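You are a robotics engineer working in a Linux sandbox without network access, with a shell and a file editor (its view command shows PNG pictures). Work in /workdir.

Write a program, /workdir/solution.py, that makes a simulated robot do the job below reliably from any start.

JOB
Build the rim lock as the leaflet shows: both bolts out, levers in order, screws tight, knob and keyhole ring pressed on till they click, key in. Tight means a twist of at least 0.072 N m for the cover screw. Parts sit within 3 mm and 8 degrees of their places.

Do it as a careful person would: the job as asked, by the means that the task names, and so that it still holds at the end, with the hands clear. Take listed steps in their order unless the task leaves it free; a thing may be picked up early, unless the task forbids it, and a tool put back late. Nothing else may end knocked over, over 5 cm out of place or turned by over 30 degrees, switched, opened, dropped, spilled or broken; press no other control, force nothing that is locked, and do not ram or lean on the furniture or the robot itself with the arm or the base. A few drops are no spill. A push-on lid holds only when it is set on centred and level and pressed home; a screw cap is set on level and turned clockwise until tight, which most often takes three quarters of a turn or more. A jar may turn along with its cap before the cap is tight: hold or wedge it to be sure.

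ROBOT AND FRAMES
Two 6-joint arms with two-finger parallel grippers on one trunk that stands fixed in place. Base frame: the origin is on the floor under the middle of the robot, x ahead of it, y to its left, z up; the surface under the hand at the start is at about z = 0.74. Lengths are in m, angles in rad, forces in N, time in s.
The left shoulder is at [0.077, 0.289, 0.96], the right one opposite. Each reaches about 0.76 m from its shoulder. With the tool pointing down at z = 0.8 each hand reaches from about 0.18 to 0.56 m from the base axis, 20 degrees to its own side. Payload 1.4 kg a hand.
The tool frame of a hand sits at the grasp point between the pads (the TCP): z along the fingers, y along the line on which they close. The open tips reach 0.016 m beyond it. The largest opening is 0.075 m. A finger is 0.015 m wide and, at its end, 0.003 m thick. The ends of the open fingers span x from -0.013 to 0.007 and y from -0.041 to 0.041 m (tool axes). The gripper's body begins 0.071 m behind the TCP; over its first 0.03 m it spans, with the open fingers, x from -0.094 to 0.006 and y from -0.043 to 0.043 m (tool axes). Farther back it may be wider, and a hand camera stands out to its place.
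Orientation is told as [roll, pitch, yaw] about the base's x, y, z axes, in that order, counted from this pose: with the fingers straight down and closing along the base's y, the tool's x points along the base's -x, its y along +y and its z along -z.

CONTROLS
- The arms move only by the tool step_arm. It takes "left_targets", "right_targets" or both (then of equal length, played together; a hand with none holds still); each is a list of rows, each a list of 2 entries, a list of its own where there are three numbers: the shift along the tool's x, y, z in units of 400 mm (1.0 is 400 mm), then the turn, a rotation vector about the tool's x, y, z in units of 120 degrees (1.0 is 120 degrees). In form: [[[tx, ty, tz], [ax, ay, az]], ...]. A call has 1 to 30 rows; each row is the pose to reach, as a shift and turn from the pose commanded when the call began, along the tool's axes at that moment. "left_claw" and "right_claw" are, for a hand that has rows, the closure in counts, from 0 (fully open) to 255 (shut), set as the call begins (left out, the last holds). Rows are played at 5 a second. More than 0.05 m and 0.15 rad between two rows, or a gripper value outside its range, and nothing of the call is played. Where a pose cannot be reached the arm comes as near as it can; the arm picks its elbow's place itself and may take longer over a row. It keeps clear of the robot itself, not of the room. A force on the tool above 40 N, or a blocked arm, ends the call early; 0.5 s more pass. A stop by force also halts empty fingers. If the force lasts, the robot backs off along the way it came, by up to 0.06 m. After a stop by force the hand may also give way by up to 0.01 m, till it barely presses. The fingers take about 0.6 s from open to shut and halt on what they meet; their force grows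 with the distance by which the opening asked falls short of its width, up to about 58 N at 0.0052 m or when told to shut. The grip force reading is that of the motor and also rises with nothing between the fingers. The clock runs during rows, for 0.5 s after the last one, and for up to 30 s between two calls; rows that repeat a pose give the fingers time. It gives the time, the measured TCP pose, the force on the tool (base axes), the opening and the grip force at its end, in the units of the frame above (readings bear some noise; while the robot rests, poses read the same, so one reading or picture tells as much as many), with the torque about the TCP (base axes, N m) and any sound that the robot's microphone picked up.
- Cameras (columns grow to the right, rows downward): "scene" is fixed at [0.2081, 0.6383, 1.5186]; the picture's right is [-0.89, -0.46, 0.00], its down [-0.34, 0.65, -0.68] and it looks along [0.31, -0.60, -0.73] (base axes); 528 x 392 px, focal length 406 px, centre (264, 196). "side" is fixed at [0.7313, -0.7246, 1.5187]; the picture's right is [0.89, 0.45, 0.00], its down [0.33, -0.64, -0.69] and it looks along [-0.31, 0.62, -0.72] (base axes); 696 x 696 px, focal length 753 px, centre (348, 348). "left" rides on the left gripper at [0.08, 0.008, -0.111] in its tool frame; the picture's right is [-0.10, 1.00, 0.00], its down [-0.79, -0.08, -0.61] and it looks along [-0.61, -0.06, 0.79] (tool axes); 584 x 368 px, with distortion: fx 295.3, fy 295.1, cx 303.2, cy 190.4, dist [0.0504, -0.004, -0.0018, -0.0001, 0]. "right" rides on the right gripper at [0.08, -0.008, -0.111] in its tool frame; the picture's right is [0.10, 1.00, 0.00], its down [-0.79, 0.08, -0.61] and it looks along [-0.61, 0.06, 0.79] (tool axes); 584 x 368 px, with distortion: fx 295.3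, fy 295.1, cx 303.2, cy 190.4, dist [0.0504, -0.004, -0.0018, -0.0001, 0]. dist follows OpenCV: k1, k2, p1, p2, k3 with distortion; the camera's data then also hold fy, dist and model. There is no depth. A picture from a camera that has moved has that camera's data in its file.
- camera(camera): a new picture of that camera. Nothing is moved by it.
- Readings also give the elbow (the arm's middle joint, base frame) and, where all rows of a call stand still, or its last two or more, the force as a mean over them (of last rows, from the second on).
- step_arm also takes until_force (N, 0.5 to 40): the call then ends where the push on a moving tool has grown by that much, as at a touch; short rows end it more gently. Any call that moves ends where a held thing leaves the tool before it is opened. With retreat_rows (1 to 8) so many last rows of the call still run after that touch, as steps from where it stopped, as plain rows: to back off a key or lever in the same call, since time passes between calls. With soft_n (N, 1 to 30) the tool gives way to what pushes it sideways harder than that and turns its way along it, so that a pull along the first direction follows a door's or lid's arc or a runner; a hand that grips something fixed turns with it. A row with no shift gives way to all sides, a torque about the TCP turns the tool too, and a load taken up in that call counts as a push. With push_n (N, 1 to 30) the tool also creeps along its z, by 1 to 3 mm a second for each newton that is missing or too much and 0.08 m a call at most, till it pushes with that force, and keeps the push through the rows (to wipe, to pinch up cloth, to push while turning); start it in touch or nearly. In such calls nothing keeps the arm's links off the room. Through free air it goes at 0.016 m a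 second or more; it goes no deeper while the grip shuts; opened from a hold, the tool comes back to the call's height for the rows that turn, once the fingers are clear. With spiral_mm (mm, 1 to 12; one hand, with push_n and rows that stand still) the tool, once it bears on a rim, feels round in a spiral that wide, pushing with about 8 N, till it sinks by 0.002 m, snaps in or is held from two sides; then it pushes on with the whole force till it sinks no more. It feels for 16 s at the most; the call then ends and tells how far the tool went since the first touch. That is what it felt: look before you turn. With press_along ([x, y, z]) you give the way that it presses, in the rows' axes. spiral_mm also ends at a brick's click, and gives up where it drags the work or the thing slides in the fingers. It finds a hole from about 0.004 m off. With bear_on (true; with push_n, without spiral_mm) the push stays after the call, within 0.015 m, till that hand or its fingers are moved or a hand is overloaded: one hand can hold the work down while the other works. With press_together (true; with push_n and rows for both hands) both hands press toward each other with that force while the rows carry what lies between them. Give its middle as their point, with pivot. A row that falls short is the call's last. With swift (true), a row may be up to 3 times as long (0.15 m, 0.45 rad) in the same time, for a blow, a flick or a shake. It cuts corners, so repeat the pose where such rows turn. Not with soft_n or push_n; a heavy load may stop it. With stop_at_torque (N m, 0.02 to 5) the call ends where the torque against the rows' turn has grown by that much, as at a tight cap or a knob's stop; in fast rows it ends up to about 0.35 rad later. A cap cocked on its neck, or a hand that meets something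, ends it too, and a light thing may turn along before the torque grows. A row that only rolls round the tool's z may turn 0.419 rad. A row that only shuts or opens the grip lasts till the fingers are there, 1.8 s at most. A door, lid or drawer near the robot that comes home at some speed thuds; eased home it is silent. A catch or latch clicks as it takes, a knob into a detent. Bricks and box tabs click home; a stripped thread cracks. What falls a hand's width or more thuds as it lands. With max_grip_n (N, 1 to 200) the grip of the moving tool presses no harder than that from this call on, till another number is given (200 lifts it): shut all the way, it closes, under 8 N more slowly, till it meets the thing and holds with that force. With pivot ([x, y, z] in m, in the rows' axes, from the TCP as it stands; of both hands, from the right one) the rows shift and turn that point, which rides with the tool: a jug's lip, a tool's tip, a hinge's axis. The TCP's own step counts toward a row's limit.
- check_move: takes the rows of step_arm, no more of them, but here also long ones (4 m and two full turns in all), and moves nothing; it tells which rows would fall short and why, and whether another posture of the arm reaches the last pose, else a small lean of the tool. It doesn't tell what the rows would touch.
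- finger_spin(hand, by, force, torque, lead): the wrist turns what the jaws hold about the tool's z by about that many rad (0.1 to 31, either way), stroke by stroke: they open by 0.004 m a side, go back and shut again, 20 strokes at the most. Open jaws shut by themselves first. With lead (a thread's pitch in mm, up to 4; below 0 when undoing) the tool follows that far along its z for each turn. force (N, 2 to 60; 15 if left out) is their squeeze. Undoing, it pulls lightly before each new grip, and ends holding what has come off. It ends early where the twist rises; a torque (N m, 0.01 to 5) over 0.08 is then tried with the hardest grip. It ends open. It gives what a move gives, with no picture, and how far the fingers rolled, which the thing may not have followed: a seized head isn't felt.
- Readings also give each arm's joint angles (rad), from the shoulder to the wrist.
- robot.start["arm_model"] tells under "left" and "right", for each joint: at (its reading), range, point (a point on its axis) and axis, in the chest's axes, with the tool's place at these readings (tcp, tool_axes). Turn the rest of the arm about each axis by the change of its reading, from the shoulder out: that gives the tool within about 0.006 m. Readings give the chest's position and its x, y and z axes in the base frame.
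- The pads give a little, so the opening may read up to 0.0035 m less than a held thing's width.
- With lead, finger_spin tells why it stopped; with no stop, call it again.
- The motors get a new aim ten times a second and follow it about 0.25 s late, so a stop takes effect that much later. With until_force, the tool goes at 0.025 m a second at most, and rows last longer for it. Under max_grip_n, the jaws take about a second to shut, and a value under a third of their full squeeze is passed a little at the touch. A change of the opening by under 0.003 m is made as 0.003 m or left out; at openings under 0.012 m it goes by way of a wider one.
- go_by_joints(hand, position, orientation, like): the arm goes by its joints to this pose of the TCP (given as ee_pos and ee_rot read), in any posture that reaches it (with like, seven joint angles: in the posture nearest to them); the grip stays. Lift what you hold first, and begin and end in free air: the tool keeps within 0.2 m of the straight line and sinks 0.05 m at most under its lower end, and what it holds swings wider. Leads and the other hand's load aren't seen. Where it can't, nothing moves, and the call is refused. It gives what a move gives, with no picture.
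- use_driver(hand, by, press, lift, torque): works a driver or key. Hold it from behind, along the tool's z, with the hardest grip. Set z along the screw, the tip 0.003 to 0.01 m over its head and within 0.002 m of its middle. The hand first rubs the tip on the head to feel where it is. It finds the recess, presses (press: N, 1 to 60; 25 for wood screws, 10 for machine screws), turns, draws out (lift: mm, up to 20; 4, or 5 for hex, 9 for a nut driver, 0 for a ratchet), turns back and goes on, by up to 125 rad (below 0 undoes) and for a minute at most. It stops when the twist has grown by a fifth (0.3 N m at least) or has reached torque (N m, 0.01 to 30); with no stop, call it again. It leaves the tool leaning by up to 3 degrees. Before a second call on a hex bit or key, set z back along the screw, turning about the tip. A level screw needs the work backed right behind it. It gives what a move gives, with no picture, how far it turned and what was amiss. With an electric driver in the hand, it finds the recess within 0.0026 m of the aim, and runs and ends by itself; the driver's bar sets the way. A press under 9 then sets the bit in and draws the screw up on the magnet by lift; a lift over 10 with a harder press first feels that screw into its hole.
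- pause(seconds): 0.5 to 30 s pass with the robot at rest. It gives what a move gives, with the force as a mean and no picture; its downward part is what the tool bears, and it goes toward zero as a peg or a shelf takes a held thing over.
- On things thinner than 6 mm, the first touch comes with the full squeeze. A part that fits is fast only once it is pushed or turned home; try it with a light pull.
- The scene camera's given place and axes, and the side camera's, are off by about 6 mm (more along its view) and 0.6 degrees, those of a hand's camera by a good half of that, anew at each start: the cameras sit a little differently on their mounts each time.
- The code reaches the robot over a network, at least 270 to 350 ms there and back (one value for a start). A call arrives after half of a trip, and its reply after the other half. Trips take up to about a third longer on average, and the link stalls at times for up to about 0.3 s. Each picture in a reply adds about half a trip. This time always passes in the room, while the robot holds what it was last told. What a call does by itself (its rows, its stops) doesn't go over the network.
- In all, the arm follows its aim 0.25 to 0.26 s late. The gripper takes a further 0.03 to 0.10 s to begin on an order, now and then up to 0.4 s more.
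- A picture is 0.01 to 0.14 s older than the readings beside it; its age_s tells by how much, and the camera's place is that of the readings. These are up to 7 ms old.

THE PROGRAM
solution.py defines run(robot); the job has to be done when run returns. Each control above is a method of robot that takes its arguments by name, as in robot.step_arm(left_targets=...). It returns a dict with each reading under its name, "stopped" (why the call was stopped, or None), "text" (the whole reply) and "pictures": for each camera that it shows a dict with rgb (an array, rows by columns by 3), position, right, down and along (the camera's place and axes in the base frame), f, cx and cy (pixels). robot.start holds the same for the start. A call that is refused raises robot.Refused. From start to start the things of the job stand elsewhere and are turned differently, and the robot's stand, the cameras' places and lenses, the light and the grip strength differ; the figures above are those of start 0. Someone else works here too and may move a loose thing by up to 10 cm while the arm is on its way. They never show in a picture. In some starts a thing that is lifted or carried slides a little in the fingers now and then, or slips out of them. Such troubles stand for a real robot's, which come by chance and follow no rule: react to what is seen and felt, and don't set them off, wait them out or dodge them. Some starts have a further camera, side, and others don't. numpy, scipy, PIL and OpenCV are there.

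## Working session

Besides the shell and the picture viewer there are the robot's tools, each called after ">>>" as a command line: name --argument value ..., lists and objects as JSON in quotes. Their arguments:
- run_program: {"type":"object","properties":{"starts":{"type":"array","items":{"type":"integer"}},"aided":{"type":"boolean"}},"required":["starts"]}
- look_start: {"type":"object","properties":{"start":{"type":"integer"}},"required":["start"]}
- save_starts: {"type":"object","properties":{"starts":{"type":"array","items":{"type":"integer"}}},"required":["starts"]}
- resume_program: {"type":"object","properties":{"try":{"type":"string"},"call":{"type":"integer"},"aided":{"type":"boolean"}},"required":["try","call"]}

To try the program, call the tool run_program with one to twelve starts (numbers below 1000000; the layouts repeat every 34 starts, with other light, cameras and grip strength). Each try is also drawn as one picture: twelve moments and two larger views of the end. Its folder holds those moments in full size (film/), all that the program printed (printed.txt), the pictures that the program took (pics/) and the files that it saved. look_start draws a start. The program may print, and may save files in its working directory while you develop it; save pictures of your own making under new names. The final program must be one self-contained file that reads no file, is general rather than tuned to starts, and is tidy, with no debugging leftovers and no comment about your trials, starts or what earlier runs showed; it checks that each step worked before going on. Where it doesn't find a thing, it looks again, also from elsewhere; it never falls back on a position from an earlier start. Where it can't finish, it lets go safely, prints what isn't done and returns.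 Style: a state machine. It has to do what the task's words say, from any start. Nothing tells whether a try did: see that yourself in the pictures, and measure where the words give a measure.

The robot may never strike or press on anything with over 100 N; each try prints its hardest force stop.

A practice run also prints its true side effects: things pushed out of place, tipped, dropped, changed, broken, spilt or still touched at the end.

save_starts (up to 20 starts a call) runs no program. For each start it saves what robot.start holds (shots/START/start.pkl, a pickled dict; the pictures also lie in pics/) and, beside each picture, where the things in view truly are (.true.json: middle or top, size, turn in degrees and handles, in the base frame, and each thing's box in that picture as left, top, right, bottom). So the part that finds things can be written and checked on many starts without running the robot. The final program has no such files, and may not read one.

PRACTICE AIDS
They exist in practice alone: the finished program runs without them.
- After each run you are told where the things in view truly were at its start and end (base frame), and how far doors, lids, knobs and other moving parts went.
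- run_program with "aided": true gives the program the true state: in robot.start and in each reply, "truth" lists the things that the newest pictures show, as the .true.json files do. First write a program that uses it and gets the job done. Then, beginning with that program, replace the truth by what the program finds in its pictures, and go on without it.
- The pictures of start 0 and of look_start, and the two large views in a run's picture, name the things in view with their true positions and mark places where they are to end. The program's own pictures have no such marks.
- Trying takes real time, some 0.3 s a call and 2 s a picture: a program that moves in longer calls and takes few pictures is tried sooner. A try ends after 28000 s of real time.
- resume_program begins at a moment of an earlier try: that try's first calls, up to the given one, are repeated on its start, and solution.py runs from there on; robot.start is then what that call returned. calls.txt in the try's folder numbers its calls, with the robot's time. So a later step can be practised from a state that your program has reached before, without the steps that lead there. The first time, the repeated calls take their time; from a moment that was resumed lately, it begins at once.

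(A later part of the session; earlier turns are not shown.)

>>> run_program --starts '[102,103,104,105,106,107,108,109,110,111,112,113]'

```text
start 102: the program ran to its end; ended at 3731 s after 1585 calls; force stops 0; side effects: none; picture: runs/036_start102/film.png
truly, at the start (base frame, m): brass deadbolt middle [0.624, -0.116, 0.749], turned -144.0 degrees; red lock lever middle [0.497, 0.041, 0.755], turned -92.0 degrees; yellow lock lever middle [0.324, 0.048, 0.755], turned -92.0 degrees; green lock lever middle [0.555, 0.039, 0.755], turned -92.0 degrees; blue lock lever middle [0.44, 0.043, 0.755], turned -92.0 degrees; white lock lever middle [0.382, 0.046, 0.755], turned -92.0 degrees; bevelled brass bolt middle [0.292, -0.218, 0.748], turned -72.0 degrees; latch spring middle [0.378, -0.342, 0.746], turned 1.0 degrees; brass follower middle [0.33, -0.427, 0.749], turned -38.0 degrees; black lock cover middle [0.51, -0.391, 0.761], turned -26.0 degrees; square spindle middle [0.667, 0.173, 0.771], turned -72.0 degrees; brass knob rose middle [0.629, 0.359, 0.744], turned -6.0 degrees; long bit key middle [0.508, 0.262, 0.743], turned -180.0 degrees; cover screw middle [0.283, 0.326, 0.744], turned 142.0 degrees; cover screw middle [0.345, -0.135, 0.743], turned 165.0 degrees; white china knob middle [0.519, 0.356, 0.764], turned -110.0 degrees
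truly, at the end (base frame, m): brass deadbolt middle [0.453, -0.12, 0.761], turned -90.0 degrees; red lock lever middle [0.453, -0.14, 0.756], turned -89.0 degrees; yellow lock lever middle [0.454, -0.14, 0.759], turned -91.0 degrees; green lock lever middle [0.453, -0.14, 0.762], turned -89.0 degrees; blue lock lever middle [0.454, -0.14, 0.765], turned -91.0 degrees; white lock lever middle [0.455, -0.14, 0.768], turned -93.0 degrees; bevelled brass bolt middle [0.503, -0.133, 0.76], turned -90.0 degrees; latch spring middle [0.503, -0.11, 0.762], turned -91.0 degrees; brass follower middle [0.494, -0.194, 0.761], turned -91.0 degrees; black lock cover middle [0.466, -0.15, 0.778], turned -90.0 degrees; square spindle middle [0.459, 0.146, 0.767], turned -28.0 degrees; brass knob rose middle [0.629, 0.359, 0.744], turned -6.0 degrees; long bit key middle [0.508, 0.262, 0.743], turned -180.0 degrees; cover screw middle [0.435, -0.21, 0.769], turned 95.0 degrees; cover screw middle [0.423, -0.091, 0.769], turned 161.0 degrees; brass keyhole ring middle [0.322, -0.358, 0.744], turned 165.0 degrees
pick: something is in the way of the right hand
fit: the green lever would not go in
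fit: the white lever would not go in
screw_down: the second screw is not in its hole
fit: the spindle would not go in
pick: something is in the way of the right hand
calls 1585 sim 3731 real 10947 fitted 12

start 103: the program did not end by itself; ended at 165 s after 71 calls; force stops 0; side effects: none; picture: runs/036_start103/film.png
truly, at the start (base frame, m): brass deadbolt middle [0.278, -0.04, 0.749], turned -103.0 degrees; red lock lever middle [0.562, 0.1, 0.755], turned -90.0 degrees; yellow lock lever middle [0.388, 0.101, 0.755], turned -90.0 degrees; green lock lever middle [0.62, 0.1, 0.755], turned -90.0 degrees; blue lock lever middle [0.504, 0.1, 0.755], turned -90.0 degrees; white lock lever middle [0.446, 0.1, 0.755], turned -90.0 degrees; bevelled brass bolt middle [0.332, -0.354, 0.748], turned 124.0 degrees; latch spring middle [0.624, -0.333, 0.746], turned -140.0 degrees; brass follower middle [0.282, -0.243, 0.749], turned -103.0 degrees; black lock cover middle [0.509, -0.34, 0.761], turned 120.0 degrees; square spindle middle [0.56, 0.225, 0.771], turned -90.0 degrees; brass knob rose middle [0.29, 0.127, 0.744], turned -21.0 degrees; long bit key middle [0.584, 0.009, 0.743], turned -172.0 degrees; cover screw middle [0.666, -0.105, 0.744], turned -72.0 degrees; cover screw middle [0.618, 0.269, 0.744], turned 100.0 degrees; white china knob middle [0.456, 0.336, 0.764], turned 130.0 degrees
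truly, at the end (base frame, m): brass deadbolt middle [0.278, -0.04, 0.749], turned -103.0 degrees; red lock lever middle [0.562, 0.1, 0.755], turned -90.0 degrees; yellow lock lever middle [0.388, 0.101, 0.755], turned -90.0 degrees; green lock lever middle [0.62, 0.1, 0.755], turned -90.0 degrees; blue lock lever middle [0.504, 0.1, 0.755], turned -90.0 degrees; white lock lever middle [0.446, 0.1, 0.755], turned -90.0 degrees; bevelled brass bolt middle [0.332, -0.354, 0.748], turned 124.0 degrees; latch spring middle [0.624, -0.333, 0.746], turned -140.0 degrees; brass follower middle [0.282, -0.243, 0.749], turned -103.0 degrees; black lock cover middle [0.509, -0.34, 0.761], turned 120.0 degrees; square spindle middle [0.56, 0.225, 0.771], turned -90.0 degrees; brass knob rose middle [0.29, 0.127, 0.744], turned -21.0 degrees; long bit key middle [0.584, 0.009, 0.743], turned -172.0 degrees; cover screw middle [0.666, -0.105, 0.744], turned -72.0 degrees; white china knob middle [0.456, 0.336, 0.764], turned 130.0 degrees; brass keyhole ring middle [0.583, -0.088, 0.744], turned 85.0 degrees

start 104: the program ran to its end; ended at 3229 s after 1335 calls; force stops 0; side effects: none; picture: runs/036_start104/film.png
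truly, at the start (base frame, m): brass deadbolt middle [0.266, -0.032, 0.749], turned 1.0 degrees; red lock lever middle [0.514, 0.075, 0.755], turned -91.0 degrees; yellow lock lever middle [0.34, 0.077, 0.755], turned -91.0 degrees; green lock lever middle [0.572, 0.075, 0.755], turned -91.0 degrees; blue lock lever middle [0.456, 0.076, 0.755], turned -91.0 degrees; white lock lever middle [0.398, 0.076, 0.755], turned -91.0 degrees; bevelled brass bolt middle [0.397, -0.353, 0.748], turned -175.0 degrees; latch spring middle [0.252, -0.124, 0.746], turned -26.0 degrees; brass follower middle [0.265, -0.324, 0.749], turned -168.0 degrees; black lock cover middle [0.551, -0.23, 0.761], turned -91.0 degrees; square spindle middle [0.509, 0.216, 0.771], turned -93.0 degrees; brass knob rose middle [0.654, 0.21, 0.744], turned -20.0 degrees; long bit key middle [0.389, 0.185, 0.743], turned 100.0 degrees; white china knob middle [0.34, 0.34, 0.764], turned -140.0 degrees; brass keyhole ring middle [0.246, -0.208, 0.744], turned -36.0 degrees; rim lock body middle [0.415, -0.1, 0.762], turned -90.0 degrees
truly, at the end (base frame, m): brass deadbolt middle [0.404, -0.07, 0.761], turned -90.0 degrees; red lock lever middle [0.403, -0.09, 0.756], turned -89.0 degrees; yellow lock lever middle [0.403, -0.091, 0.759], turned -90.0 degrees; green lock lever middle [0.402, -0.09, 0.762], turned -87.0 degrees; blue lock lever middle [0.402, -0.091, 0.765], turned -87.0 degrees; white lock lever middle [0.404, -0.091, 0.768], turned -90.0 degrees; bevelled brass bolt middle [0.454, -0.083, 0.76], turned -90.0 degrees; latch spring middle [0.454, -0.061, 0.762], turned 89.0 degrees; brass follower middle [0.445, -0.144, 0.761], turned -89.0 degrees; black lock cover middle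 [0.416, -0.1, 0.778], turned -90.0 degrees; square spindle middle [0.509, 0.216, 0.771], turned -93.0 degrees; brass knob rose middle [0.654, 0.21, 0.744], turned -20.0 degrees; long bit key middle [0.389, 0.185, 0.743], turned 100.0 degrees; cover screw middle [0.386, -0.16, 0.769], turned -91.0 degrees; cover screw middle [0.227, 0.064, 0.743], turned 3.0 degrees; white china knob middle [0.34, 0.34, 0.764], turned -140.0 degrees
survey: the right hand fell short of a pose
set_down: stopped in row 11 (right hand): the held thing left the tool; the commanded pose is now the measured one
pick: stopped in row 5 (right hand): the held thing left the tool; the commanded pose is now the measured one
fit: something is in the way of the right hand
pick: the fingers missed the spring
solution.py:2762: RuntimeWarning: invalid value encountered in arccos
  p = job.plan; tilt = lambda T: '%.0f°' % np.degrees(np.arccos(-T[2, 2]))
fit: the spring would not go in
pick: the fingers missed the spring
pick: the fingers missed the first screw
pick: the second screw is not where it was
pick: the second screw is not where it was
fit: something is in the way of the right hand
pick: the fingers missed the second screw
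pick: something is in the way of the right hand
pick: the second screw is not where it was
calls 1335 sim 3228 real 7055 fitted 11

start 105: the program ran to its end; ended at 2405 s after 1052 calls; force stops 0; side effects: rim cover rest is still touched; picture: runs/036_start105/film.png
truly, at the start (base frame, m): brass deadbolt middle [0.269, -0.391, 0.749], turned 41.0 degrees; red lock lever middle [0.503, 0.04, 0.755], turned -90.0 degrees; yellow lock lever middle [0.329, 0.04, 0.755], turned -90.0 degrees; green lock lever middle [0.561, 0.04, 0.755], turned -90.0 degrees; blue lock lever middle [0.445, 0.04, 0.755], turned -90.0 degrees; white lock lever middle [0.387, 0.04, 0.755], turned -90.0 degrees; bevelled brass bolt middle [0.262, -0.28, 0.748], turned 9.0 degrees; latch spring middle [0.264, -0.194, 0.746], turned -27.0 degrees; brass follower middle [0.434, -0.474, 0.749], turned 102.0 degrees; black lock cover middle [0.534, -0.311, 0.761], turned 175.0 degrees; square spindle middle [0.419, 0.213, 0.771], turned -124.0 degrees; brass knob rose middle [0.293, -0.113, 0.744], turned -136.0 degrees; long bit key middle [0.561, -0.067, 0.743], turned -4.0 degrees; cover screw middle [0.646, 0.178, 0.744], turned 65.0 degrees; white china knob middle [0.286, 0.333, 0.764], turned -150.0 degrees; brass keyhole ring middle [0.544, -0.169, 0.744], turned 113.0 degrees
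truly, at the end (base frame, m): brass deadbolt middle [0.403, -0.118, 0.761], turned -90.0 degrees; red lock lever middle [0.403, -0.14, 0.756], turned -91.0 degrees; yellow lock lever middle [0.404, -0.14, 0.759], turned -91.0 degrees; green lock lever middle [0.405, -0.141, 0.762], turned -92.0 degrees; blue lock lever middle [0.403, -0.14, 0.765], turned -89.0 degrees; white lock lever middle [0.404, -0.14, 0.768], turned -90.0 degrees; bevelled brass bolt middle [0.453, -0.134, 0.76], turned -91.0 degrees; latch spring middle [0.264, -0.194, 0.746], turned -27.0 degrees; brass follower middle [0.434, -0.474, 0.749], turned 102.0 degrees; black lock cover middle [0.517, -0.314, 0.761], turned 177.0 degrees; square spindle middle [0.419, 0.213, 0.771], turned -124.0 degrees; brass knob rose middle [0.293, -0.113, 0.744], turned -136.0 degrees; long bit key middle [0.561, -0.067, 0.743], turned -4.0 degrees; white china knob middle [0.286, 0.333, 0.764], turned -150.0 degrees; brass keyhole ring middle [0.544, -0.169, 0.744], turned 113.0 degrees; cover rest middle [0.493, -0.379, 0.747], turned -82.0 degrees
fit: the green lever would not go in
pick: something is in the way of the right hand
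pick: the fingers missed the blue lever
fit: the blue lever would not go in
fit: the white lever would not go in
pick: the follower is not where it was
pick: the follower is not in the fingers as it should be
pick: the follower is not where it was
pick: the fingers missed the follower
pick: the follower is not where it was
pick: the fingers missed the follower
calls 1052 sim 2405 real 5851 fitted 7

start 106: the program did not end by itself; ended at 132 s after 64 calls; force stops 0; side effects: none; picture: runs/036_start106/film.png
truly, at the start (base frame, m): brass deadbolt middle [0.574, -0.011, 0.749], turned 84.0 degrees; red lock lever middle [0.442, 0.097, 0.755], turned -92.0 degrees; yellow lock lever middle [0.269, 0.102, 0.755], turned -92.0 degrees; green lock lever middle [0.5, 0.095, 0.755], turned -92.0 degrees; blue lock lever middle [0.385, 0.099, 0.755], turned -92.0 degrees; white lock lever middle [0.327, 0.1, 0.755], turned -92.0 degrees; bevelled brass bolt middle [0.222, -0.039, 0.748], turned 136.0 degrees; latch spring middle [0.23, -0.291, 0.746], turned 86.0 degrees; brass follower middle [0.208, -0.134, 0.749], turned -178.0 degrees; black lock cover middle [0.343, -0.276, 0.755], turned 111.0 degrees; square spindle middle [0.427, 0.24, 0.771], turned -84.0 degrees; brass knob rose middle [0.617, 0.341, 0.744], turned -118.0 degrees; long bit key middle [0.47, 0.454, 0.743], turned 141.0 degrees; cover screw middle [0.244, 0.209, 0.744], turned -162.0 degrees; cover screw middle [0.471, -0.031, 0.743], turned 163.0 degrees; white china knob middle [0.24, 0.311, 0.764], turned -13.0 degrees
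truly, at the end (base frame, m): brass deadbolt middle [0.574, -0.011, 0.749], turned 84.0 degrees; red lock lever middle [0.442, 0.097, 0.755], turned -92.0 degrees; yellow lock lever middle [0.269, 0.102, 0.755], turned -92.0 degrees; green lock lever middle [0.5, 0.095, 0.755], turned -92.0 degrees; blue lock lever middle [0.385, 0.099, 0.755], turned -92.0 degrees; white lock lever middle [0.327, 0.1, 0.755], turned -92.0 degrees; bevelled brass bolt middle [0.222, -0.039, 0.748], turned 136.0 degrees; latch spring middle [0.23, -0.291, 0.746], turned 86.0 degrees; brass follower middle [0.208, -0.134, 0.749], turned -178.0 degrees; black lock cover middle [0.343, -0.276, 0.755], turned 111.0 degrees; square spindle middle [0.427, 0.24, 0.771], turned -84.0 degrees; brass knob rose middle [0.617, 0.341, 0.744], turned -118.0 degrees; long bit key middle [0.47, 0.454, 0.743], turned 141.0 degrees; cover screw middle [0.244, 0.209, 0.744], turned -162.0 degrees; cover screw middle [0.471, -0.031, 0.743], turned 163.0 degrees; white china knob middle [0.24, 0.311, 0.764], turned -13.0 degrees

start 107: the simulator could not run this start; take another

start 108: the simulator could not run this start; take another

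start 109: the program ran to its end; ended at 2782 s after 1099 calls; force stops 0; side effects: rim driver is still touched; picture: runs/036_start109/film.png
truly, at the start (base frame, m): brass deadbolt middle [0.34, 0.164, 0.749], turned -101.0 degrees; red lock lever middle [0.503, 0.04, 0.755], turned -90.0 degrees; yellow lock lever middle [0.329, 0.04, 0.755], turned -90.0 degrees; green lock lever middle [0.561, 0.04, 0.755], turned -90.0 degrees; blue lock lever middle [0.445, 0.04, 0.755], turned -90.0 degrees; white lock lever middle [0.387, 0.04, 0.755], turned -90.0 degrees; bevelled brass bolt middle [0.315, -0.451, 0.748], turned 90.0 degrees; latch spring middle [0.323, -0.095, 0.746], turned -167.0 degrees; brass follower middle [0.238, -0.209, 0.749], turned 137.0 degrees; black lock cover middle [0.527, -0.388, 0.761], turned 35.0 degrees; square spindle middle [0.488, 0.219, 0.771], turned -87.0 degrees; brass knob rose middle [0.622, 0.203, 0.744], turned 168.0 degrees; long bit key middle [0.553, -0.103, 0.743], turned -178.0 degrees; cover screw middle [0.245, 0.097, 0.743], turned 166.0 degrees; cover screw middle [0.241, 0.183, 0.743], turned -164.0 degrees; white china knob middle [0.411, 0.306, 0.764], turned 7.0 degrees
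truly, at the end (base frame, m): brass deadbolt middle [0.403, -0.119, 0.761], turned -90.0 degrees; red lock lever middle [0.402, -0.14, 0.756], turned -87.0 degrees; yellow lock lever middle [0.403, -0.141, 0.759], turned -89.0 degrees; green lock lever middle [0.403, -0.14, 0.762], turned -89.0 degrees; blue lock lever middle [0.403, -0.141, 0.765], turned -89.0 degrees; white lock lever middle [0.403, -0.141, 0.768], turned -90.0 degrees; bevelled brass bolt middle [0.453, -0.135, 0.76], turned -90.0 degrees; latch spring middle [0.323, -0.095, 0.746], turned -167.0 degrees; brass follower middle [0.444, -0.194, 0.761], turned -89.0 degrees; black lock cover middle [0.527, -0.388, 0.761], turned 35.0 degrees; square spindle middle [0.488, 0.219, 0.771], turned -87.0 degrees; brass knob rose middle [0.622, 0.203, 0.744], turned 168.0 degrees; long bit key middle [0.553, -0.103, 0.743], turned -178.0 degrees; white china knob middle [0.411, 0.306, 0.764], turned 7.0 degrees; brass keyhole ring middle [0.316, -0.341, 0.744], turned -84.0 degrees; cross screwdriver middle [0.487, -0.546, 0.756], turned -3.0 degrees
pick: stopped in row 6 (right hand): the held thing left the tool; the commanded pose is now the measured one
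choose: no hand can get at the spring
pick: the spring is not where it was
pick: the spring is not where it was
pick: the fingers missed the spring
pick: something is in the way of the right hand
pick: something is in the way of the right hand
calls 1099 sim 2782 real 4670 fitted 8

start 110: the program ran to its end; ended at 2853 s after 1150 calls; force stops 0; side effects: none; picture: runs/036_start110/film.png
truly, at the start (base frame, m): brass deadbolt middle [0.267, 0.159, 0.749], turned -98.0 degrees; red lock lever middle [0.523, 0.175, 0.755], turned -98.0 degrees; yellow lock lever middle [0.351, 0.197, 0.755], turned -98.0 degrees; green lock lever middle [0.581, 0.167, 0.755], turned -98.0 degrees; blue lock lever middle [0.466, 0.182, 0.755], turned -98.0 degrees; white lock lever middle [0.408, 0.19, 0.755], turned -98.0 degrees; bevelled brass bolt middle [0.344, -0.235, 0.748], turned 177.0 degrees; latch spring middle [0.601, -0.051, 0.746], turned 66.0 degrees; brass follower middle [0.364, -0.09, 0.749], turned 17.0 degrees; black lock cover middle [0.566, -0.225, 0.759], turned 105.0 degrees; square spindle middle [0.562, 0.321, 0.771], turned -89.0 degrees; brass knob rose middle [0.288, 0.313, 0.744], turned -87.0 degrees; long bit key middle [0.444, 0.342, 0.743], turned -66.0 degrees; cover screw middle [0.616, 0.274, 0.744], turned 47.0 degrees; cover screw middle [0.348, 0.308, 0.744], turned -48.0 degrees; white china knob middle [0.596, 0.017, 0.764], turned 164.0 degrees
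truly, at the end (base frame, m): brass deadbolt middle [0.453, 0.03, 0.761], turned -89.0 degrees; red lock lever middle [0.454, 0.009, 0.756], turned -91.0 degrees; yellow lock lever middle [0.454, 0.01, 0.759], turned -91.0 degrees; green lock lever middle [0.454, 0.009, 0.762], turned -91.0 degrees; blue lock lever middle [0.452, 0.01, 0.765], turned -89.0 degrees; white lock lever middle [0.408, 0.19, 0.755], turned -98.0 degrees; bevelled brass bolt middle [0.344, -0.235, 0.748], turned 177.0 degrees; latch spring middle [0.601, -0.051, 0.746], turned 66.0 degrees; brass follower middle [0.364, -0.09, 0.749], turned 17.0 degrees; black lock cover middle [0.566, -0.225, 0.759], turned 105.0 degrees; square spindle middle [0.562, 0.321, 0.771], turned -89.0 degrees; brass knob rose middle [0.288, 0.313, 0.744], turned -87.0 degrees; long bit key middle [0.444, 0.342, 0.743], turned -66.0 degrees; cover screw middle [0.616, 0.274, 0.744], turned 47.0 degrees; cover screw middle [0.348, 0.308, 0.744], turned -48.0 degrees; white china knob middle [0.596, 0.017, 0.764], turned 164.0 degrees
fit: the yellow lever would not go in
check: the green lever is not seen in its place
find: the green lever was not found
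check: the blue lever is not seen in its place
pick: the blue lever is not where it was
pick: the blue lever is not where it was
pick: the blue lever is not where it was
pick: the blue lever is not where it was
pick: the blue lever is not where it was
calls 1150 sim 2853 real 4752 fitted 4

start 111: the simulator could not run this start; take another

start 112: the program did not end by itself; ended at 267 s after 100 calls; force stops 0; side effects: none; picture: runs/036_start112/film.png
truly, at the start (base frame, m): brass deadbolt middle [0.282, 0.01, 0.749], turned 112.0 degrees; red lock lever middle [0.553, 0.09, 0.755], turned -90.0 degrees; yellow lock lever middle [0.379, 0.09, 0.755], turned -90.0 degrees; green lock lever middle [0.611, 0.09, 0.755], turned -90.0 degrees; blue lock lever middle [0.495, 0.09, 0.755], turned -90.0 degrees; white lock lever middle [0.437, 0.09, 0.755], turned -90.0 degrees; bevelled brass bolt middle [0.361, -0.098, 0.748], turned -80.0 degrees; latch spring middle [0.635, -0.208, 0.746], turned 157.0 degrees; brass follower middle [0.648, -0.388, 0.749], turned 107.0 degrees; black lock cover middle [0.544, -0.272, 0.761], turned -22.0 degrees; square spindle middle [0.55, 0.277, 0.771], turned -85.0 degrees; brass knob rose middle [0.407, 0.416, 0.744], turned 170.0 degrees; long bit key middle [0.299, 0.225, 0.743], turned -7.0 degrees; cover screw middle [0.391, 0.196, 0.744], turned 31.0 degrees; cover screw middle [0.717, 0.178, 0.744], turned -106.0 degrees; white china knob middle [0.473, 0.23, 0.764], turned -73.0 degrees
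truly, at the end (base frame, m): brass deadbolt middle [0.282, 0.01, 0.749], turned 112.0 degrees; red lock lever middle [0.553, 0.09, 0.755], turned -90.0 degrees; yellow lock lever middle [0.379, 0.09, 0.755], turned -90.0 degrees; green lock lever middle [0.611, 0.09, 0.755], turned -90.0 degrees; blue lock lever middle [0.495, 0.09, 0.755], turned -90.0 degrees; white lock lever middle [0.437, 0.09, 0.755], turned -90.0 degrees; bevelled brass bolt middle [0.361, -0.098, 0.748], turned -80.0 degrees; latch spring middle [0.635, -0.208, 0.746], turned 157.0 degrees; brass follower middle [0.648, -0.388, 0.749], turned 107.0 degrees; black lock cover middle [0.544, -0.272, 0.761], turned -22.0 degrees; square spindle middle [0.55, 0.277, 0.771], turned -85.0 degrees; brass knob rose middle [0.407, 0.416, 0.744], turned 170.0 degrees; long bit key middle [0.299, 0.225, 0.743], turned -7.0 degrees; cover screw middle [0.391, 0.196, 0.744], turned 31.0 degrees; cover screw middle [0.717, 0.178, 0.744], turned -106.0 degrees; white china knob middle [0.473, 0.23, 0.764], turned -73.0 degrees

start 113: the program ran to its end; ended at 3181 s after 1376 calls; force stops 0; side effects: rim screw1 is still touched; picture: runs/036_start113/film.png
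truly, at the start (base frame, m): brass deadbolt middle [0.282, 0.068, 0.749], turned 103.0 degrees; red lock lever middle [0.57, 0.043, 0.755], turned -87.0 degrees; yellow lock lever middle [0.397, 0.033, 0.755], turned -87.0 degrees; green lock lever middle [0.628, 0.046, 0.755], turned -87.0 degrees; blue lock lever middle [0.512, 0.04, 0.755], turned -87.0 degrees; white lock lever middle [0.454, 0.036, 0.755], turned -87.0 degrees; bevelled brass bolt middle [0.302, -0.399, 0.748], turned 106.0 degrees; latch spring middle [0.323, -0.16, 0.746], turned 66.0 degrees; brass follower middle [0.321, -0.273, 0.749], turned 15.0 degrees; black lock cover middle [0.567, -0.381, 0.761], turned -93.0 degrees; square spindle middle [0.445, 0.199, 0.771], turned -84.0 degrees; brass knob rose middle [0.717, 0.212, 0.744], turned 21.0 degrees; long bit key middle [0.606, -0.264, 0.743], turned -90.0 degrees; cover screw middle [0.632, 0.177, 0.744], turned 57.0 degrees; cover screw middle [0.385, 0.204, 0.743], turned 152.0 degrees; white china knob middle [0.331, 0.191, 0.764], turned -61.0 degrees
truly, at the end (base frame, m): brass deadbolt middle [0.453, -0.118, 0.761], turned -90.0 degrees; red lock lever middle [0.453, -0.141, 0.756], turned -88.0 degrees; yellow lock lever middle [0.453, -0.14, 0.759], turned -90.0 degrees; green lock lever middle [0.453, -0.141, 0.762], turned -90.0 degrees; blue lock lever middle [0.453, -0.14, 0.765], turned -90.0 degrees; white lock lever middle [0.454, -0.14, 0.768], turned -90.0 degrees; bevelled brass bolt middle [0.503, -0.134, 0.76], turned -90.0 degrees; latch spring middle [0.502, -0.11, 0.762], turned 92.0 degrees; brass follower middle [0.495, -0.194, 0.761], turned -90.0 degrees; black lock cover middle [0.465, -0.15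, 0.778], turned -90.0 degrees; square spindle middle [0.445, 0.199, 0.771], turned -84.0 degrees; brass knob rose middle [0.717, 0.212, 0.744], turned 21.0 degrees; long bit key middle [0.606, -0.264, 0.743], turned -90.0 degrees; cover screw middle [0.632, 0.177, 0.744], turned 57.0 degrees; cover screw middle [0.428, -0.212, 0.768], turned 137.0 degrees; white china knob middle [0.331, 0.191, 0.764], turned -61.0 degrees
fit: the red lever would not go in
pick: the red lever is not where it was
pick: the yellow lever is not where it was
fit: the yellow lever would not go in
fit: the spring would not go in
screw_down: the first screw is not in its hole
pick: something is in the way of the left hand
pick: the fingers missed the first screw
pick: the fingers missed the first screw
pick: the fingers missed the first screw
pick: the fingers missed the first screw
calls 1376 sim 3181 real 5786 fitted 10
```

```bash
cd /workdir; free -m; nproc; for s in 103 106 112; do echo == $s; tail -2 runs/036_start$s/log.txt | cut -c1-200; cat runs/036_start$s/printed.txt | tail -3; done; for s in 102 104 105 109 110 113; do echo == $s; grep "== next_part" runs/036_start$s/log.txt | awk '{printf "%s/%s/%s ", $2,$(NF-4),$(NF-1)}'; echo; grep "^ *[0-9]* *[0-9.]* ==" runs/036_start$s/log.txt | tail -1; done
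```

```text
               total        used        free      shared  buff/cache   available
Mem:            3984         299        3755          13         107        3685
Swap:              0           0           0
2
== 103
  66  155.8     travel left 29.5 s [3.0 -2.4 3.0][-0.3 0.0 0.2] droop 
  69  163.1     travel left 5.9 s [-1.1 -1.0 -4.8][0.4 -0.0 -0.1] droop 
== 106
  59  120.2     travel left 4.2 s [-0.2 2.0 1.8][-0.4 -0.1 0.3] droop 
  62  130.0     travel left 8.5 s [0.5 -1.0 -1.7][0.2 0.2 -0.1] droop 
== 112
  95  254.8     travel right 6.3 s [-1.3 0.3 -1.6][-0.3 -0.0 0.2] droop 
  98  264.8     travel right 8.6 s [-0.2 1.4 -1.1][-0.4 0.4 0.1] droop 
== 102
314.3/1868/245 396.1/1947/248 529.0/2143/252 694.6/2320/263 1066.8/3139/272 1143.3/3267/274 1503.6/4550/281 1644.0/4721/284 1734.6/4819/286 1831.3/4918/289 1922.2/5022/291 2528.0/7660/297 3164.1/10010/310 
1576 3704.4 == drag spindle (real 10923 s, cpu 339 s)
== 104
341.3/1898/218 639.5/2200/238 753.9/2344/242 830.3/2442/245 940.2/2568/249 1048.3/2707/253 1133.2/2827/256 1321.2/2995/266 1431.2/3139/270 2179.6/4676/290 2263.4/4779/292 2764.2/6525/301 
1331 3216.2 == pick second screw (real 7042 s, cpu 323 s)
== 105
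302.2/1902/225 388.5/1990/228 493.7/2118/232 586.7/2229/236 968.5/3069/245 1587.6/4238/265 1936.6/5369/272 2015.5/5468/274 
1036 2360.7 == pick follower (real 5810 s, cpu 299 s)
== 109
304.0/1856/237 424.0/1973/241 707.8/2350/253 799.8/2483/257 1029.1/2900/262 1116.8/3020/265 1190.4/3123/268 1289.1/3247/271 1404.0/3434/273 
1083 2740.6 == pick spring (real 4636 s, cpu 352 s)
== 110
339.3/1910/229 432.9/2006/233 527.1/2133/236 917.2/2837/246 1520.6/3455/281 
1145 2835.4 == pick blue lever (real 4741 s, cpu 358 s)
== 113
279.4/1840/211 388.5/1944/215 845.6/2580/231 1603.1/3619/262 1759.9/3828/266 1844.3/3956/268 1925.4/4069/270 2029.0/4189/273 2107.7/4277/275 2442.1/4833/281 2568.1/5046/284 
1359 3135.1 == pick first screw (real 5716 s, cpu 321 s)
```

```bash
cd /workdir && wc -l src/*.py && ls runs | tail -20 && cat src/a_head.py src/g_parts.py
```

```text
    96 src/a_head.py
   271 src/b_shape.py
    85 src/c_shapes.py
   128 src/d_view.py
    71 src/d_wfit.py
   146 src/e_find.py
    65 src/e_kin.py
   371 src/f_arm.py
   213 src/g_parts.py
    84 src/h_calib.py
   194 src/i_bench.py
   248 src/j_plan.py
   106 src/k_hold.py
   191 src/k_hunt.py
    69 src/k_screw.py
   270 src/l_job.py
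  2608 total
032_start19
033_start19
034_start21
035_start18
035_start21
035_start23
035_start28
035_start30
036_start102
036_start103
036_start104
036_start105
036_start106
036_start107
036_start108
036_start109
036_start110
036_start111
036_start112
036_start113
"""Builds the rim lock with two arms, guided by the hand cameras.

Lengths are in millimetres and poses are 4x4 matrices in the robot's base frame.
"""
import itertools
import re
from dataclasses import dataclass, field

import cv2
import numpy as np
from scipy import ndimage
from scipy.spatial import ConvexHull
from scipy.spatial.transform import Rotation

TABLE = 740.0
X, Y, Z = np.eye(3)
HAND_DOWN = np.diag([-1.0, 1.0, -1.0])


class Setback(Exception):
    """A step did not work out; the state machine may try it again."""


# ---------------------------------------------------------------- poses

def unit(v):
    return v / (np.linalg.norm(v, axis=-1, keepdims=True) + 1e-12)


def rot(vector):
    return Rotation.from_rotvec(vector).as_matrix()


def turn(axis, degrees):
    return rot(np.asarray(axis) * np.radians(degrees))


def rotvec(matrix):
    return Rotation.from_matrix(matrix).as_rotvec()


def pose(p=(0, 0, 0), r=None):
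    t = np.eye(4)
    t[:3, 3] = p
    if r is not None:
        t[:3, :3] = r
    return t


def flat(x, y, z, yaw=0.0):
    return pose((x, y, z), turn(Z, yaw))


def inv(t):
    return pose(-t[:3, :3].T @ t[:3, 3], t[:3, :3].T)


def apply(t, points):
    return np.asarray(points) @ t[:3, :3].T + t[:3, 3]


def apply_each(poses, points):
    return points @ np.swapaxes(poses[..., :3, :3], -1, -2) + poses[..., None, :3, 3]


def shifted(t, by):
    return pose(t[:3, 3] + by, t[:3, :3])


def nudged(t, twist, about):
    """Shifts t by twist[:3] and turns it by twist[3:] round the point `about`."""
    r = rot(twist[3:])
    return pose(about + twist[:3] + r @ (t[:3, 3] - about), r @ t[:3, :3])


def twist_between(a, b, point):
    """The shift of a point of a thing, and its turn, as it goes from pose a to pose b."""
    return np.r_[apply(b, point) - apply(a, point), rotvec(b[:3, :3] @ a[:3, :3].T)]


def angle_between(a, b):
    return np.degrees(np.linalg.norm(rotvec(a[:3, :3] @ b[:3, :3].T)))


def heading(v):
    return np.degrees(np.arctan2(v[1], v[0]))


def steps(limit, step):
    return np.arange(-int(limit / step), int(limit / step) + 1) * step


def sigmas(shift, degrees):
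    return np.r_[np.ones(3) * shift, np.radians(np.ones(3) * degrees)]




# ---------------------------------------------------------------- the parts and how to hold them

PAD = np.array([(x, 0, z) for z in np.arange(16, -12, -0.25) for x in np.arange(-27, 5.6, 0.25)
                if x >= -5.2 - (16 - z) * 0.8])
TILTS = steps(60, 7.5)
SPINS = [flat(0, 0, 0, yaw) for yaw in range(0, 360, 15)]


@dataclass
class Grip:
    tool: np.ndarray    # the tool's pose in the part's frame
    width: float
    slack: float        # how much wider than that the fingers come to it
    cost: float
    final: bool         # the part can be put home in this grip


def pinches(point, across, width, beyond, cost=0.0, final=True, down=-Z, tilts=TILTS, leans=(0,), slack=8.0):
    """Grips that close along `across` on a point, with the fingertips that far beyond it."""
    grips = []
    for tilt in tilts:
        r = turn(Y, tilt)
        depths = PAD @ r[2]
        spot = PAD[np.abs(depths - depths.max() + beyond) < 0.2].mean(0)
        for y, lean in itertools.product((across, -across), leans):
            axes = np.c_[np.cross(y, down), y, down] @ turn(X, lean)
            grips.append(Grip(pose(point - axes @ r @ spot, axes @ r), width, slack,
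                              cost + (lean / 12) ** 2, final and not lean))
    return grips


def round_about(point, width, beyond, yaws, cost=0.0):
    return [grip for yaw in yaws for grip in pinches(point, turn(Z, yaw) @ X, width, beyond, cost)]


def any_way(point, across, width, beyond, cost=1.0, down=-Z):
    """Grips from all sides on a line through a part. They only serve to carry it."""
    return [grip for quarter in range(4) for grip in pinches(point, across, width, beyond, cost, False,
                                                             turn(across, 90 * quarter) @ down, steps(45, 15), (-15, 0, 15))]


def askew(point, width, beyond, down):
    """Grips on a lying rod that bring it round as the fingers close."""
    return [grip for skew in (-40, -20, 20, 40)
            for grip in pinches(point, turn(down, skew) @ X, width, beyond, 1.5 + (skew / 25) ** 2, False, down,
                                steps(45, 15), (-15, 0, 15), 10 + abs(skew) / 4)]


def lying(shape, rotation=np.eye(3), height=0.0):
    """The pose in which a shape, so turned, rests with its middle over the origin."""
    corners = np.vstack(shape.corners) @ rotation.T
    low, high = corners.min(0), corners.max(0)
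    return pose((*-(low + high)[:2] / 2, height - low[2]), rotation)


@dataclass(eq=False)
class Thing:
    """Something on the bench, and how to know it in a picture."""
    name: str
    shape: Shape
    colour: str
    rests: list = None          # poses in which it may lie, the likeliest first
    mark: Shape = None          # the piece of it that has the colour, if not all
    ground: str = "table"       # what is seen round that piece; None for anything else
    cue: str = "shade"          # what shows its edges best against the table
    rock: float = 0.0           # mm and degrees by which it may lie off its resting pose
    twins: list = None          # turns that leave it as it was
    where: np.ndarray = None
    tumbled: bool = False       # it lies in none of its resting poses
    dismissed: list = field(default_factory=list)

    def __post_init__(self):
        self.rests = self.rests or [lying(self.shape)]
        self.twins = np.array(self.twins or [pose()])

    @property
    def middle(self):
        return apply(self.where, self.shape.centre)

    @property
    def looseness(self):
        """The spread of its pose, in base axes, about a fair guess of where it lies."""
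        return sigmas((5, 5, self.rock or 0.3), (self.rock or 0.2, self.rock or 0.2, 8))

    @property
    def least_score(self):
        """The share of its edges that has to show for it to count as seen."""
        return 0.15 if self.colour == "steel" else 0.28

    def nearest_rest(self, where):
        """The resting pose that is nearest to a fitted one."""
        rest, twin = min(itertools.product(self.rests, self.twins), key=lambda pair: np.linalg.norm(
            (pair[0][2] - (where @ pair[1])[2] + (0, 0, 0, TABLE)) * (50, 50, 50, 1)))
        turned = (where @ twin)[:3, :3] @ rest[:3, :3].T
        place = flat(0, 0, TABLE, heading(turned[:2, 0] + turned[1::-1, 1] * (1, -1))) @ rest @ inv(twin)
        return shifted(place, (apply(where, self.shape.centre) - apply(place, self.shape.centre)) * (1, 1, 0))

    def rests_at(self, where, within):
        """Tells whether a pose is within about so many mm of a resting one."""
        shift, angle = self.apart(where, self.nearest_rest(where))
        return shift < within + self.rock and angle < within * (2 + 40 / self.shape.radius) + self.rock

    def at_rest(self, where):
        return where if self.rock or self.tumbled else self.nearest_rest(where)

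    def lay(self, where, within):
        """Takes it to lie at a pose, or in the nearest resting pose if that is within so many mm."""
        self.tumbled = not self.rests_at(where, within)
        self.where = self.at_rest(where)

    def is_round(self, where):
        return len(self.twins) >= len(SPINS) and abs(where[2, 2]) > 0.9

    def apart(self, a, b):
        """By how many mm and degrees two poses of it differ."""
        shift = np.linalg.norm(twist_between(a, b, self.shape.centre)[:3])
        if len(self.twins) >= len(SPINS):
            cosine = a[:3, 2] @ b[:3, 2]
            return shift, np.degrees(np.arccos(min(1.0, abs(cosine) if self.shape in (SPRING, RING) else cosine)))
        return shift, min(angle_between(a @ twin, b) for twin in self.twins)


@dataclass(eq=False)
class Part(Thing):
    """A piece of the lock, and how it goes in."""
    home: np.ndarray = None     # its pose in the case's frame
    entry: float = 0.0          # how far above its home it begins to be guided
    drop: float = 0.0           # how far above its home the fingers may stop
    enough: float = 1.3         # up to this far above its home it counts as in
    tip: tuple = (0, 0, 0)      # the point of it that has the least room going in
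    grips: list = None
    finish: str = None          # "screw" or "press", if it has to be made fast
    failed_grips: list = field(default_factory=list)
    fast: bool = False
    fitted: bool = False

    def is_in(self, home):
        """Tells whether it has gone into its place, whether or not it has been made fast."""
        shift = twist_between(home, self.where, self.shape.centre)
        return np.hypot(*shift[:2]) < 2.4 and -2.5 < shift[2] < self.enough + 0.8 and self.apart(home, self.where)[1] < 6.5

    def shunned(self, tools):
        """An extra cost on the grips that are like one that has failed."""
        return sum(1.5 * np.exp(((tools[:, :3, :3] * t[:3, :3]).sum((1, 2)) - 3) * 4) for t in self.failed_grips)


def fixtures():
    return (Thing("case", CASE, "dark", [pose()], mark=Shape(box(-75, 75, -56, 56, 8, RIM)), ground="warm"),
            Thing("lever rack", RACK, "warm"), Thing("spindle stand", STAND, "warm"))


def works():
    """The parts that go into the case, in the leaflet's order."""
    yield Part("deadbolt", DEADBOLT, "warm", home=pose((*PIVOT, FLOOR)), entry=19, tip=(30, 0, 0),
               grips=pinches((78, 0, 9), Y, 24, 3) + pinches((101, 0, 10), Y, 24, 2, 1)
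               + pinches((88.5, 0, 10), X, 36.1, 4, 0.3) + any_way((80, 0, 8), Y, 24, 3)
               + any_way((80, 0, 8), Z, 16, 3, down=Y) + any_way((35, 0, 1.5), Y, 20, 2, 2))
    tail = Shape(Prism(arc(0, 0, 9.5, 98, 262) + [(31, -13.8), (31, 10), (20.3, 12.3)], 0, 3))
    flat_grips = (pinches((42, 0, 1.5), Y, 28, 2.3) + pinches((42, 0, 1.5), Y, 28, 1.3, 0.5)
                  + pinches((12.4, 0, 1.5), X, 43.8, 1.3, 3, False, slack=4.5)
                  + pinches((60, 0, 1.5), X, 8, 1.3, 3.5, False, slack=4.5)
                  + any_way((42, 0, 1.5), Y, 28, 2.5, 2) + any_way((55, 0, 1.5), Y, 28, 1.5, 2)
                  + any_way((0, 0, 1.5), Y, 19.2, 1.5, 2) + any_way((20, 0, 1.5), Z, 3, 0.5, 2, Y))
    for k, colour in enumerate(("red", "yellow", "green", "blue", "white")):
        yield Part(f"{colour} lever", LEVER, colour, [lying(LEVER, height=14), lying(LEVER)], tail, None,
                   home=pose((*PIVOT, 15 + 3 * k)), entry=16 - 3 * k, drop=0.3, enough=1.6, grips=flat_grips)
    yield Part("latch", LATCH, "warm", home=pose((-55.5, LATCH_LINE, FLOOR)), entry=19, tip=(85, 0, 0),
               grips=pinches((66, 0, 1.8), Y, 10, 1.8, 0.5) + pinches((127.5, 7, 11), X, 34, 2.5, 0.5)
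               + any_way((119, 0, 8), Y, 20, 3, 0.5) + any_way((119, 0, 8), Z, 16, 3, down=Y)
               + any_way((85, 0, 1.8), Y, 10, 1.8))
    yield Part("follower", FOLLOWER, "warm", home=flat(*HUB, FLOOR, -90), entry=9,
               grips=round_about((0, 0, 15.3), 17.8, 2.7, range(0, 180, 15), 0.4)
               + round_about((0, 0, 13), 17.8, 4, range(60, 121, 15)) + any_way((0, 0, 9), Y, 17.8, 3)
               + any_way((0, 0, 9), Z, 18, 3, down=Y) + any_way((23, 0, 9.5), Y, 7, 2.5, 2))
    yield Part("spring", SPRING, "steel", [lying(SPRING, turn(Y, 90), 0.4)], cue="tint",
               twins=[spin @ pose(r=turn(X, flip)) for spin in SPINS[::2] for flip in (0, 180)],
               home=pose((40.5, LATCH_LINE, 21.5), turn(Y, 90)), entry=12.5, drop=2, enough=3.3,
               grips=pinches((0, 0, 0), Y, 12, 2.5, down=X) + pinches((0, 0, 0), Y, 12, 2.5, 0.7, down=X, slack=4.5)
               + any_way((0, 0, 8), Y, 12, 3) + pinches((0, 0, 0), Z, 27, 3.5, 2, False, down=X))


def trim():
    """The cover and what goes onto it, in the leaflet's order."""
    yield Part("cover", COVER, "dark", [lying(COVER, height=8)], rock=12, home=pose((0, 0, RIM)), entry=4.3, tip=(-46, 0, 0),
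               grips=[grip for off in steps(75, 15) for grip in round_about((*HUB, 9), 23.8, 5, [22 + off], (off / 35) ** 2)])
    level = turn(X, 79.5) @ -Z
    by_head = (pinches((0, 0, 15.9), X, 8.8, 3.5, tilts=[0]) + pinches((0, 0, 15.9), X, 8.8, 4, 1, down=level)
               + pinches((0, 0, 6.5), X, 4.9, 2.4, 0.5, False, level, leans=(-15, 0, 15))
               + pinches((0, 0, 15.9), X, 8.8, 2.5, 1.2, False, level, leans=(-20, -10, 10, 20))
               + askew((0, 0, 7), 4.9, 2.4, level))
    for name, hole in zip(("first", "second"), SCREW_HOLES):
        yield Part(f"{name} screw", SCREW, "steel", [lying(SCREW, turn(X, -79.5))], cue="tint", twins=SPINS,
                   home=pose((*hole, LID - 14)), entry=14, drop=10, enough=12, grips=by_head, finish="screw")
    yield Part("spindle", SPINDLE, "steel", twins=SPINS[::6], home=flat(*HUB, FLOOR), entry=33.5,
               grips=round_about((0, 0, 47), 7.7, 7, range(0, 90, 15)) + pinches((0, 0, 49), X, 7.7, 3.5, 1, down=Y)
               + any_way((0, 0, 20), X, 8, 3.5))
    yield Part("rose", ROSE, "warm", twins=SPINS, home=pose((*HUB, LID)), entry=11.5,
               grips=pinches((0, 0, 1.2), X, 46, 1.2) + pinches((0, 0, 1.2), X, 46, 3, 1, False, Z)
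               + pinches((0, 0, 1.2), X, 46, 3, 2, False, Y))
    yield Part("keyhole ring", RING, "warm", twins=[spin @ flip for spin in SPINS for flip in (pose(), pose(9 * Z, turn(X, 180)))],
               home=pose((*RING_SEAT, LID)), entry=4.2, enough=2.5, finish="press",
               grips=pinches((0, 0, 6.3), X, 32, 3.2) + pinches((0, 0, 4.5), X, 32, 3, 1, False, Y))
    yield Part("knob", KNOB, "white", twins=SPINS, home=pose((*HUB, 45.5)), entry=20.5, enough=15, finish="press",
               grips=pinches((0, 0, 32.3), X, 48.8, 10) + any_way((0, 0, 32.3), X, 48.8, 8) + any_way((0, 0, 8), X, 22.4, 4)
               + [grip for slope, width in ((30, 45.2), (45, 41.3), (60, 36.9)) for grip in pinches(
                   (0, 0, 32.3), turn(Y, slope) @ X, width, 8, slope / 12, False, turn(Y, slope) @ -Z, steps(75, 7.5))])
    level = turn(X, 97) @ -Z
    yield Part("key", KEY, "steel", [lying(KEY, turn(X, -97))], cue="tint", home=pose((*KEYHOLE, FLOOR)), entry=26,
               grips=pinches((0, 0, 76), Y, 3.6, 13) + pinches((0, 0, 73.5), X, 32, 7, 0.5)
               + [grip for z in (38, 26) for grip in pinches((0, 0, z), X, 6, 4, (38 - z) / 12, False, level, leans=steps(30, 10))]
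               + askew((0, 0, 38), 6, 4, level) + any_way((0, 0, 38), X, 6, 3, 1.5) + any_way((0, 0, 38), Y, 6, 3, 1.5))
```

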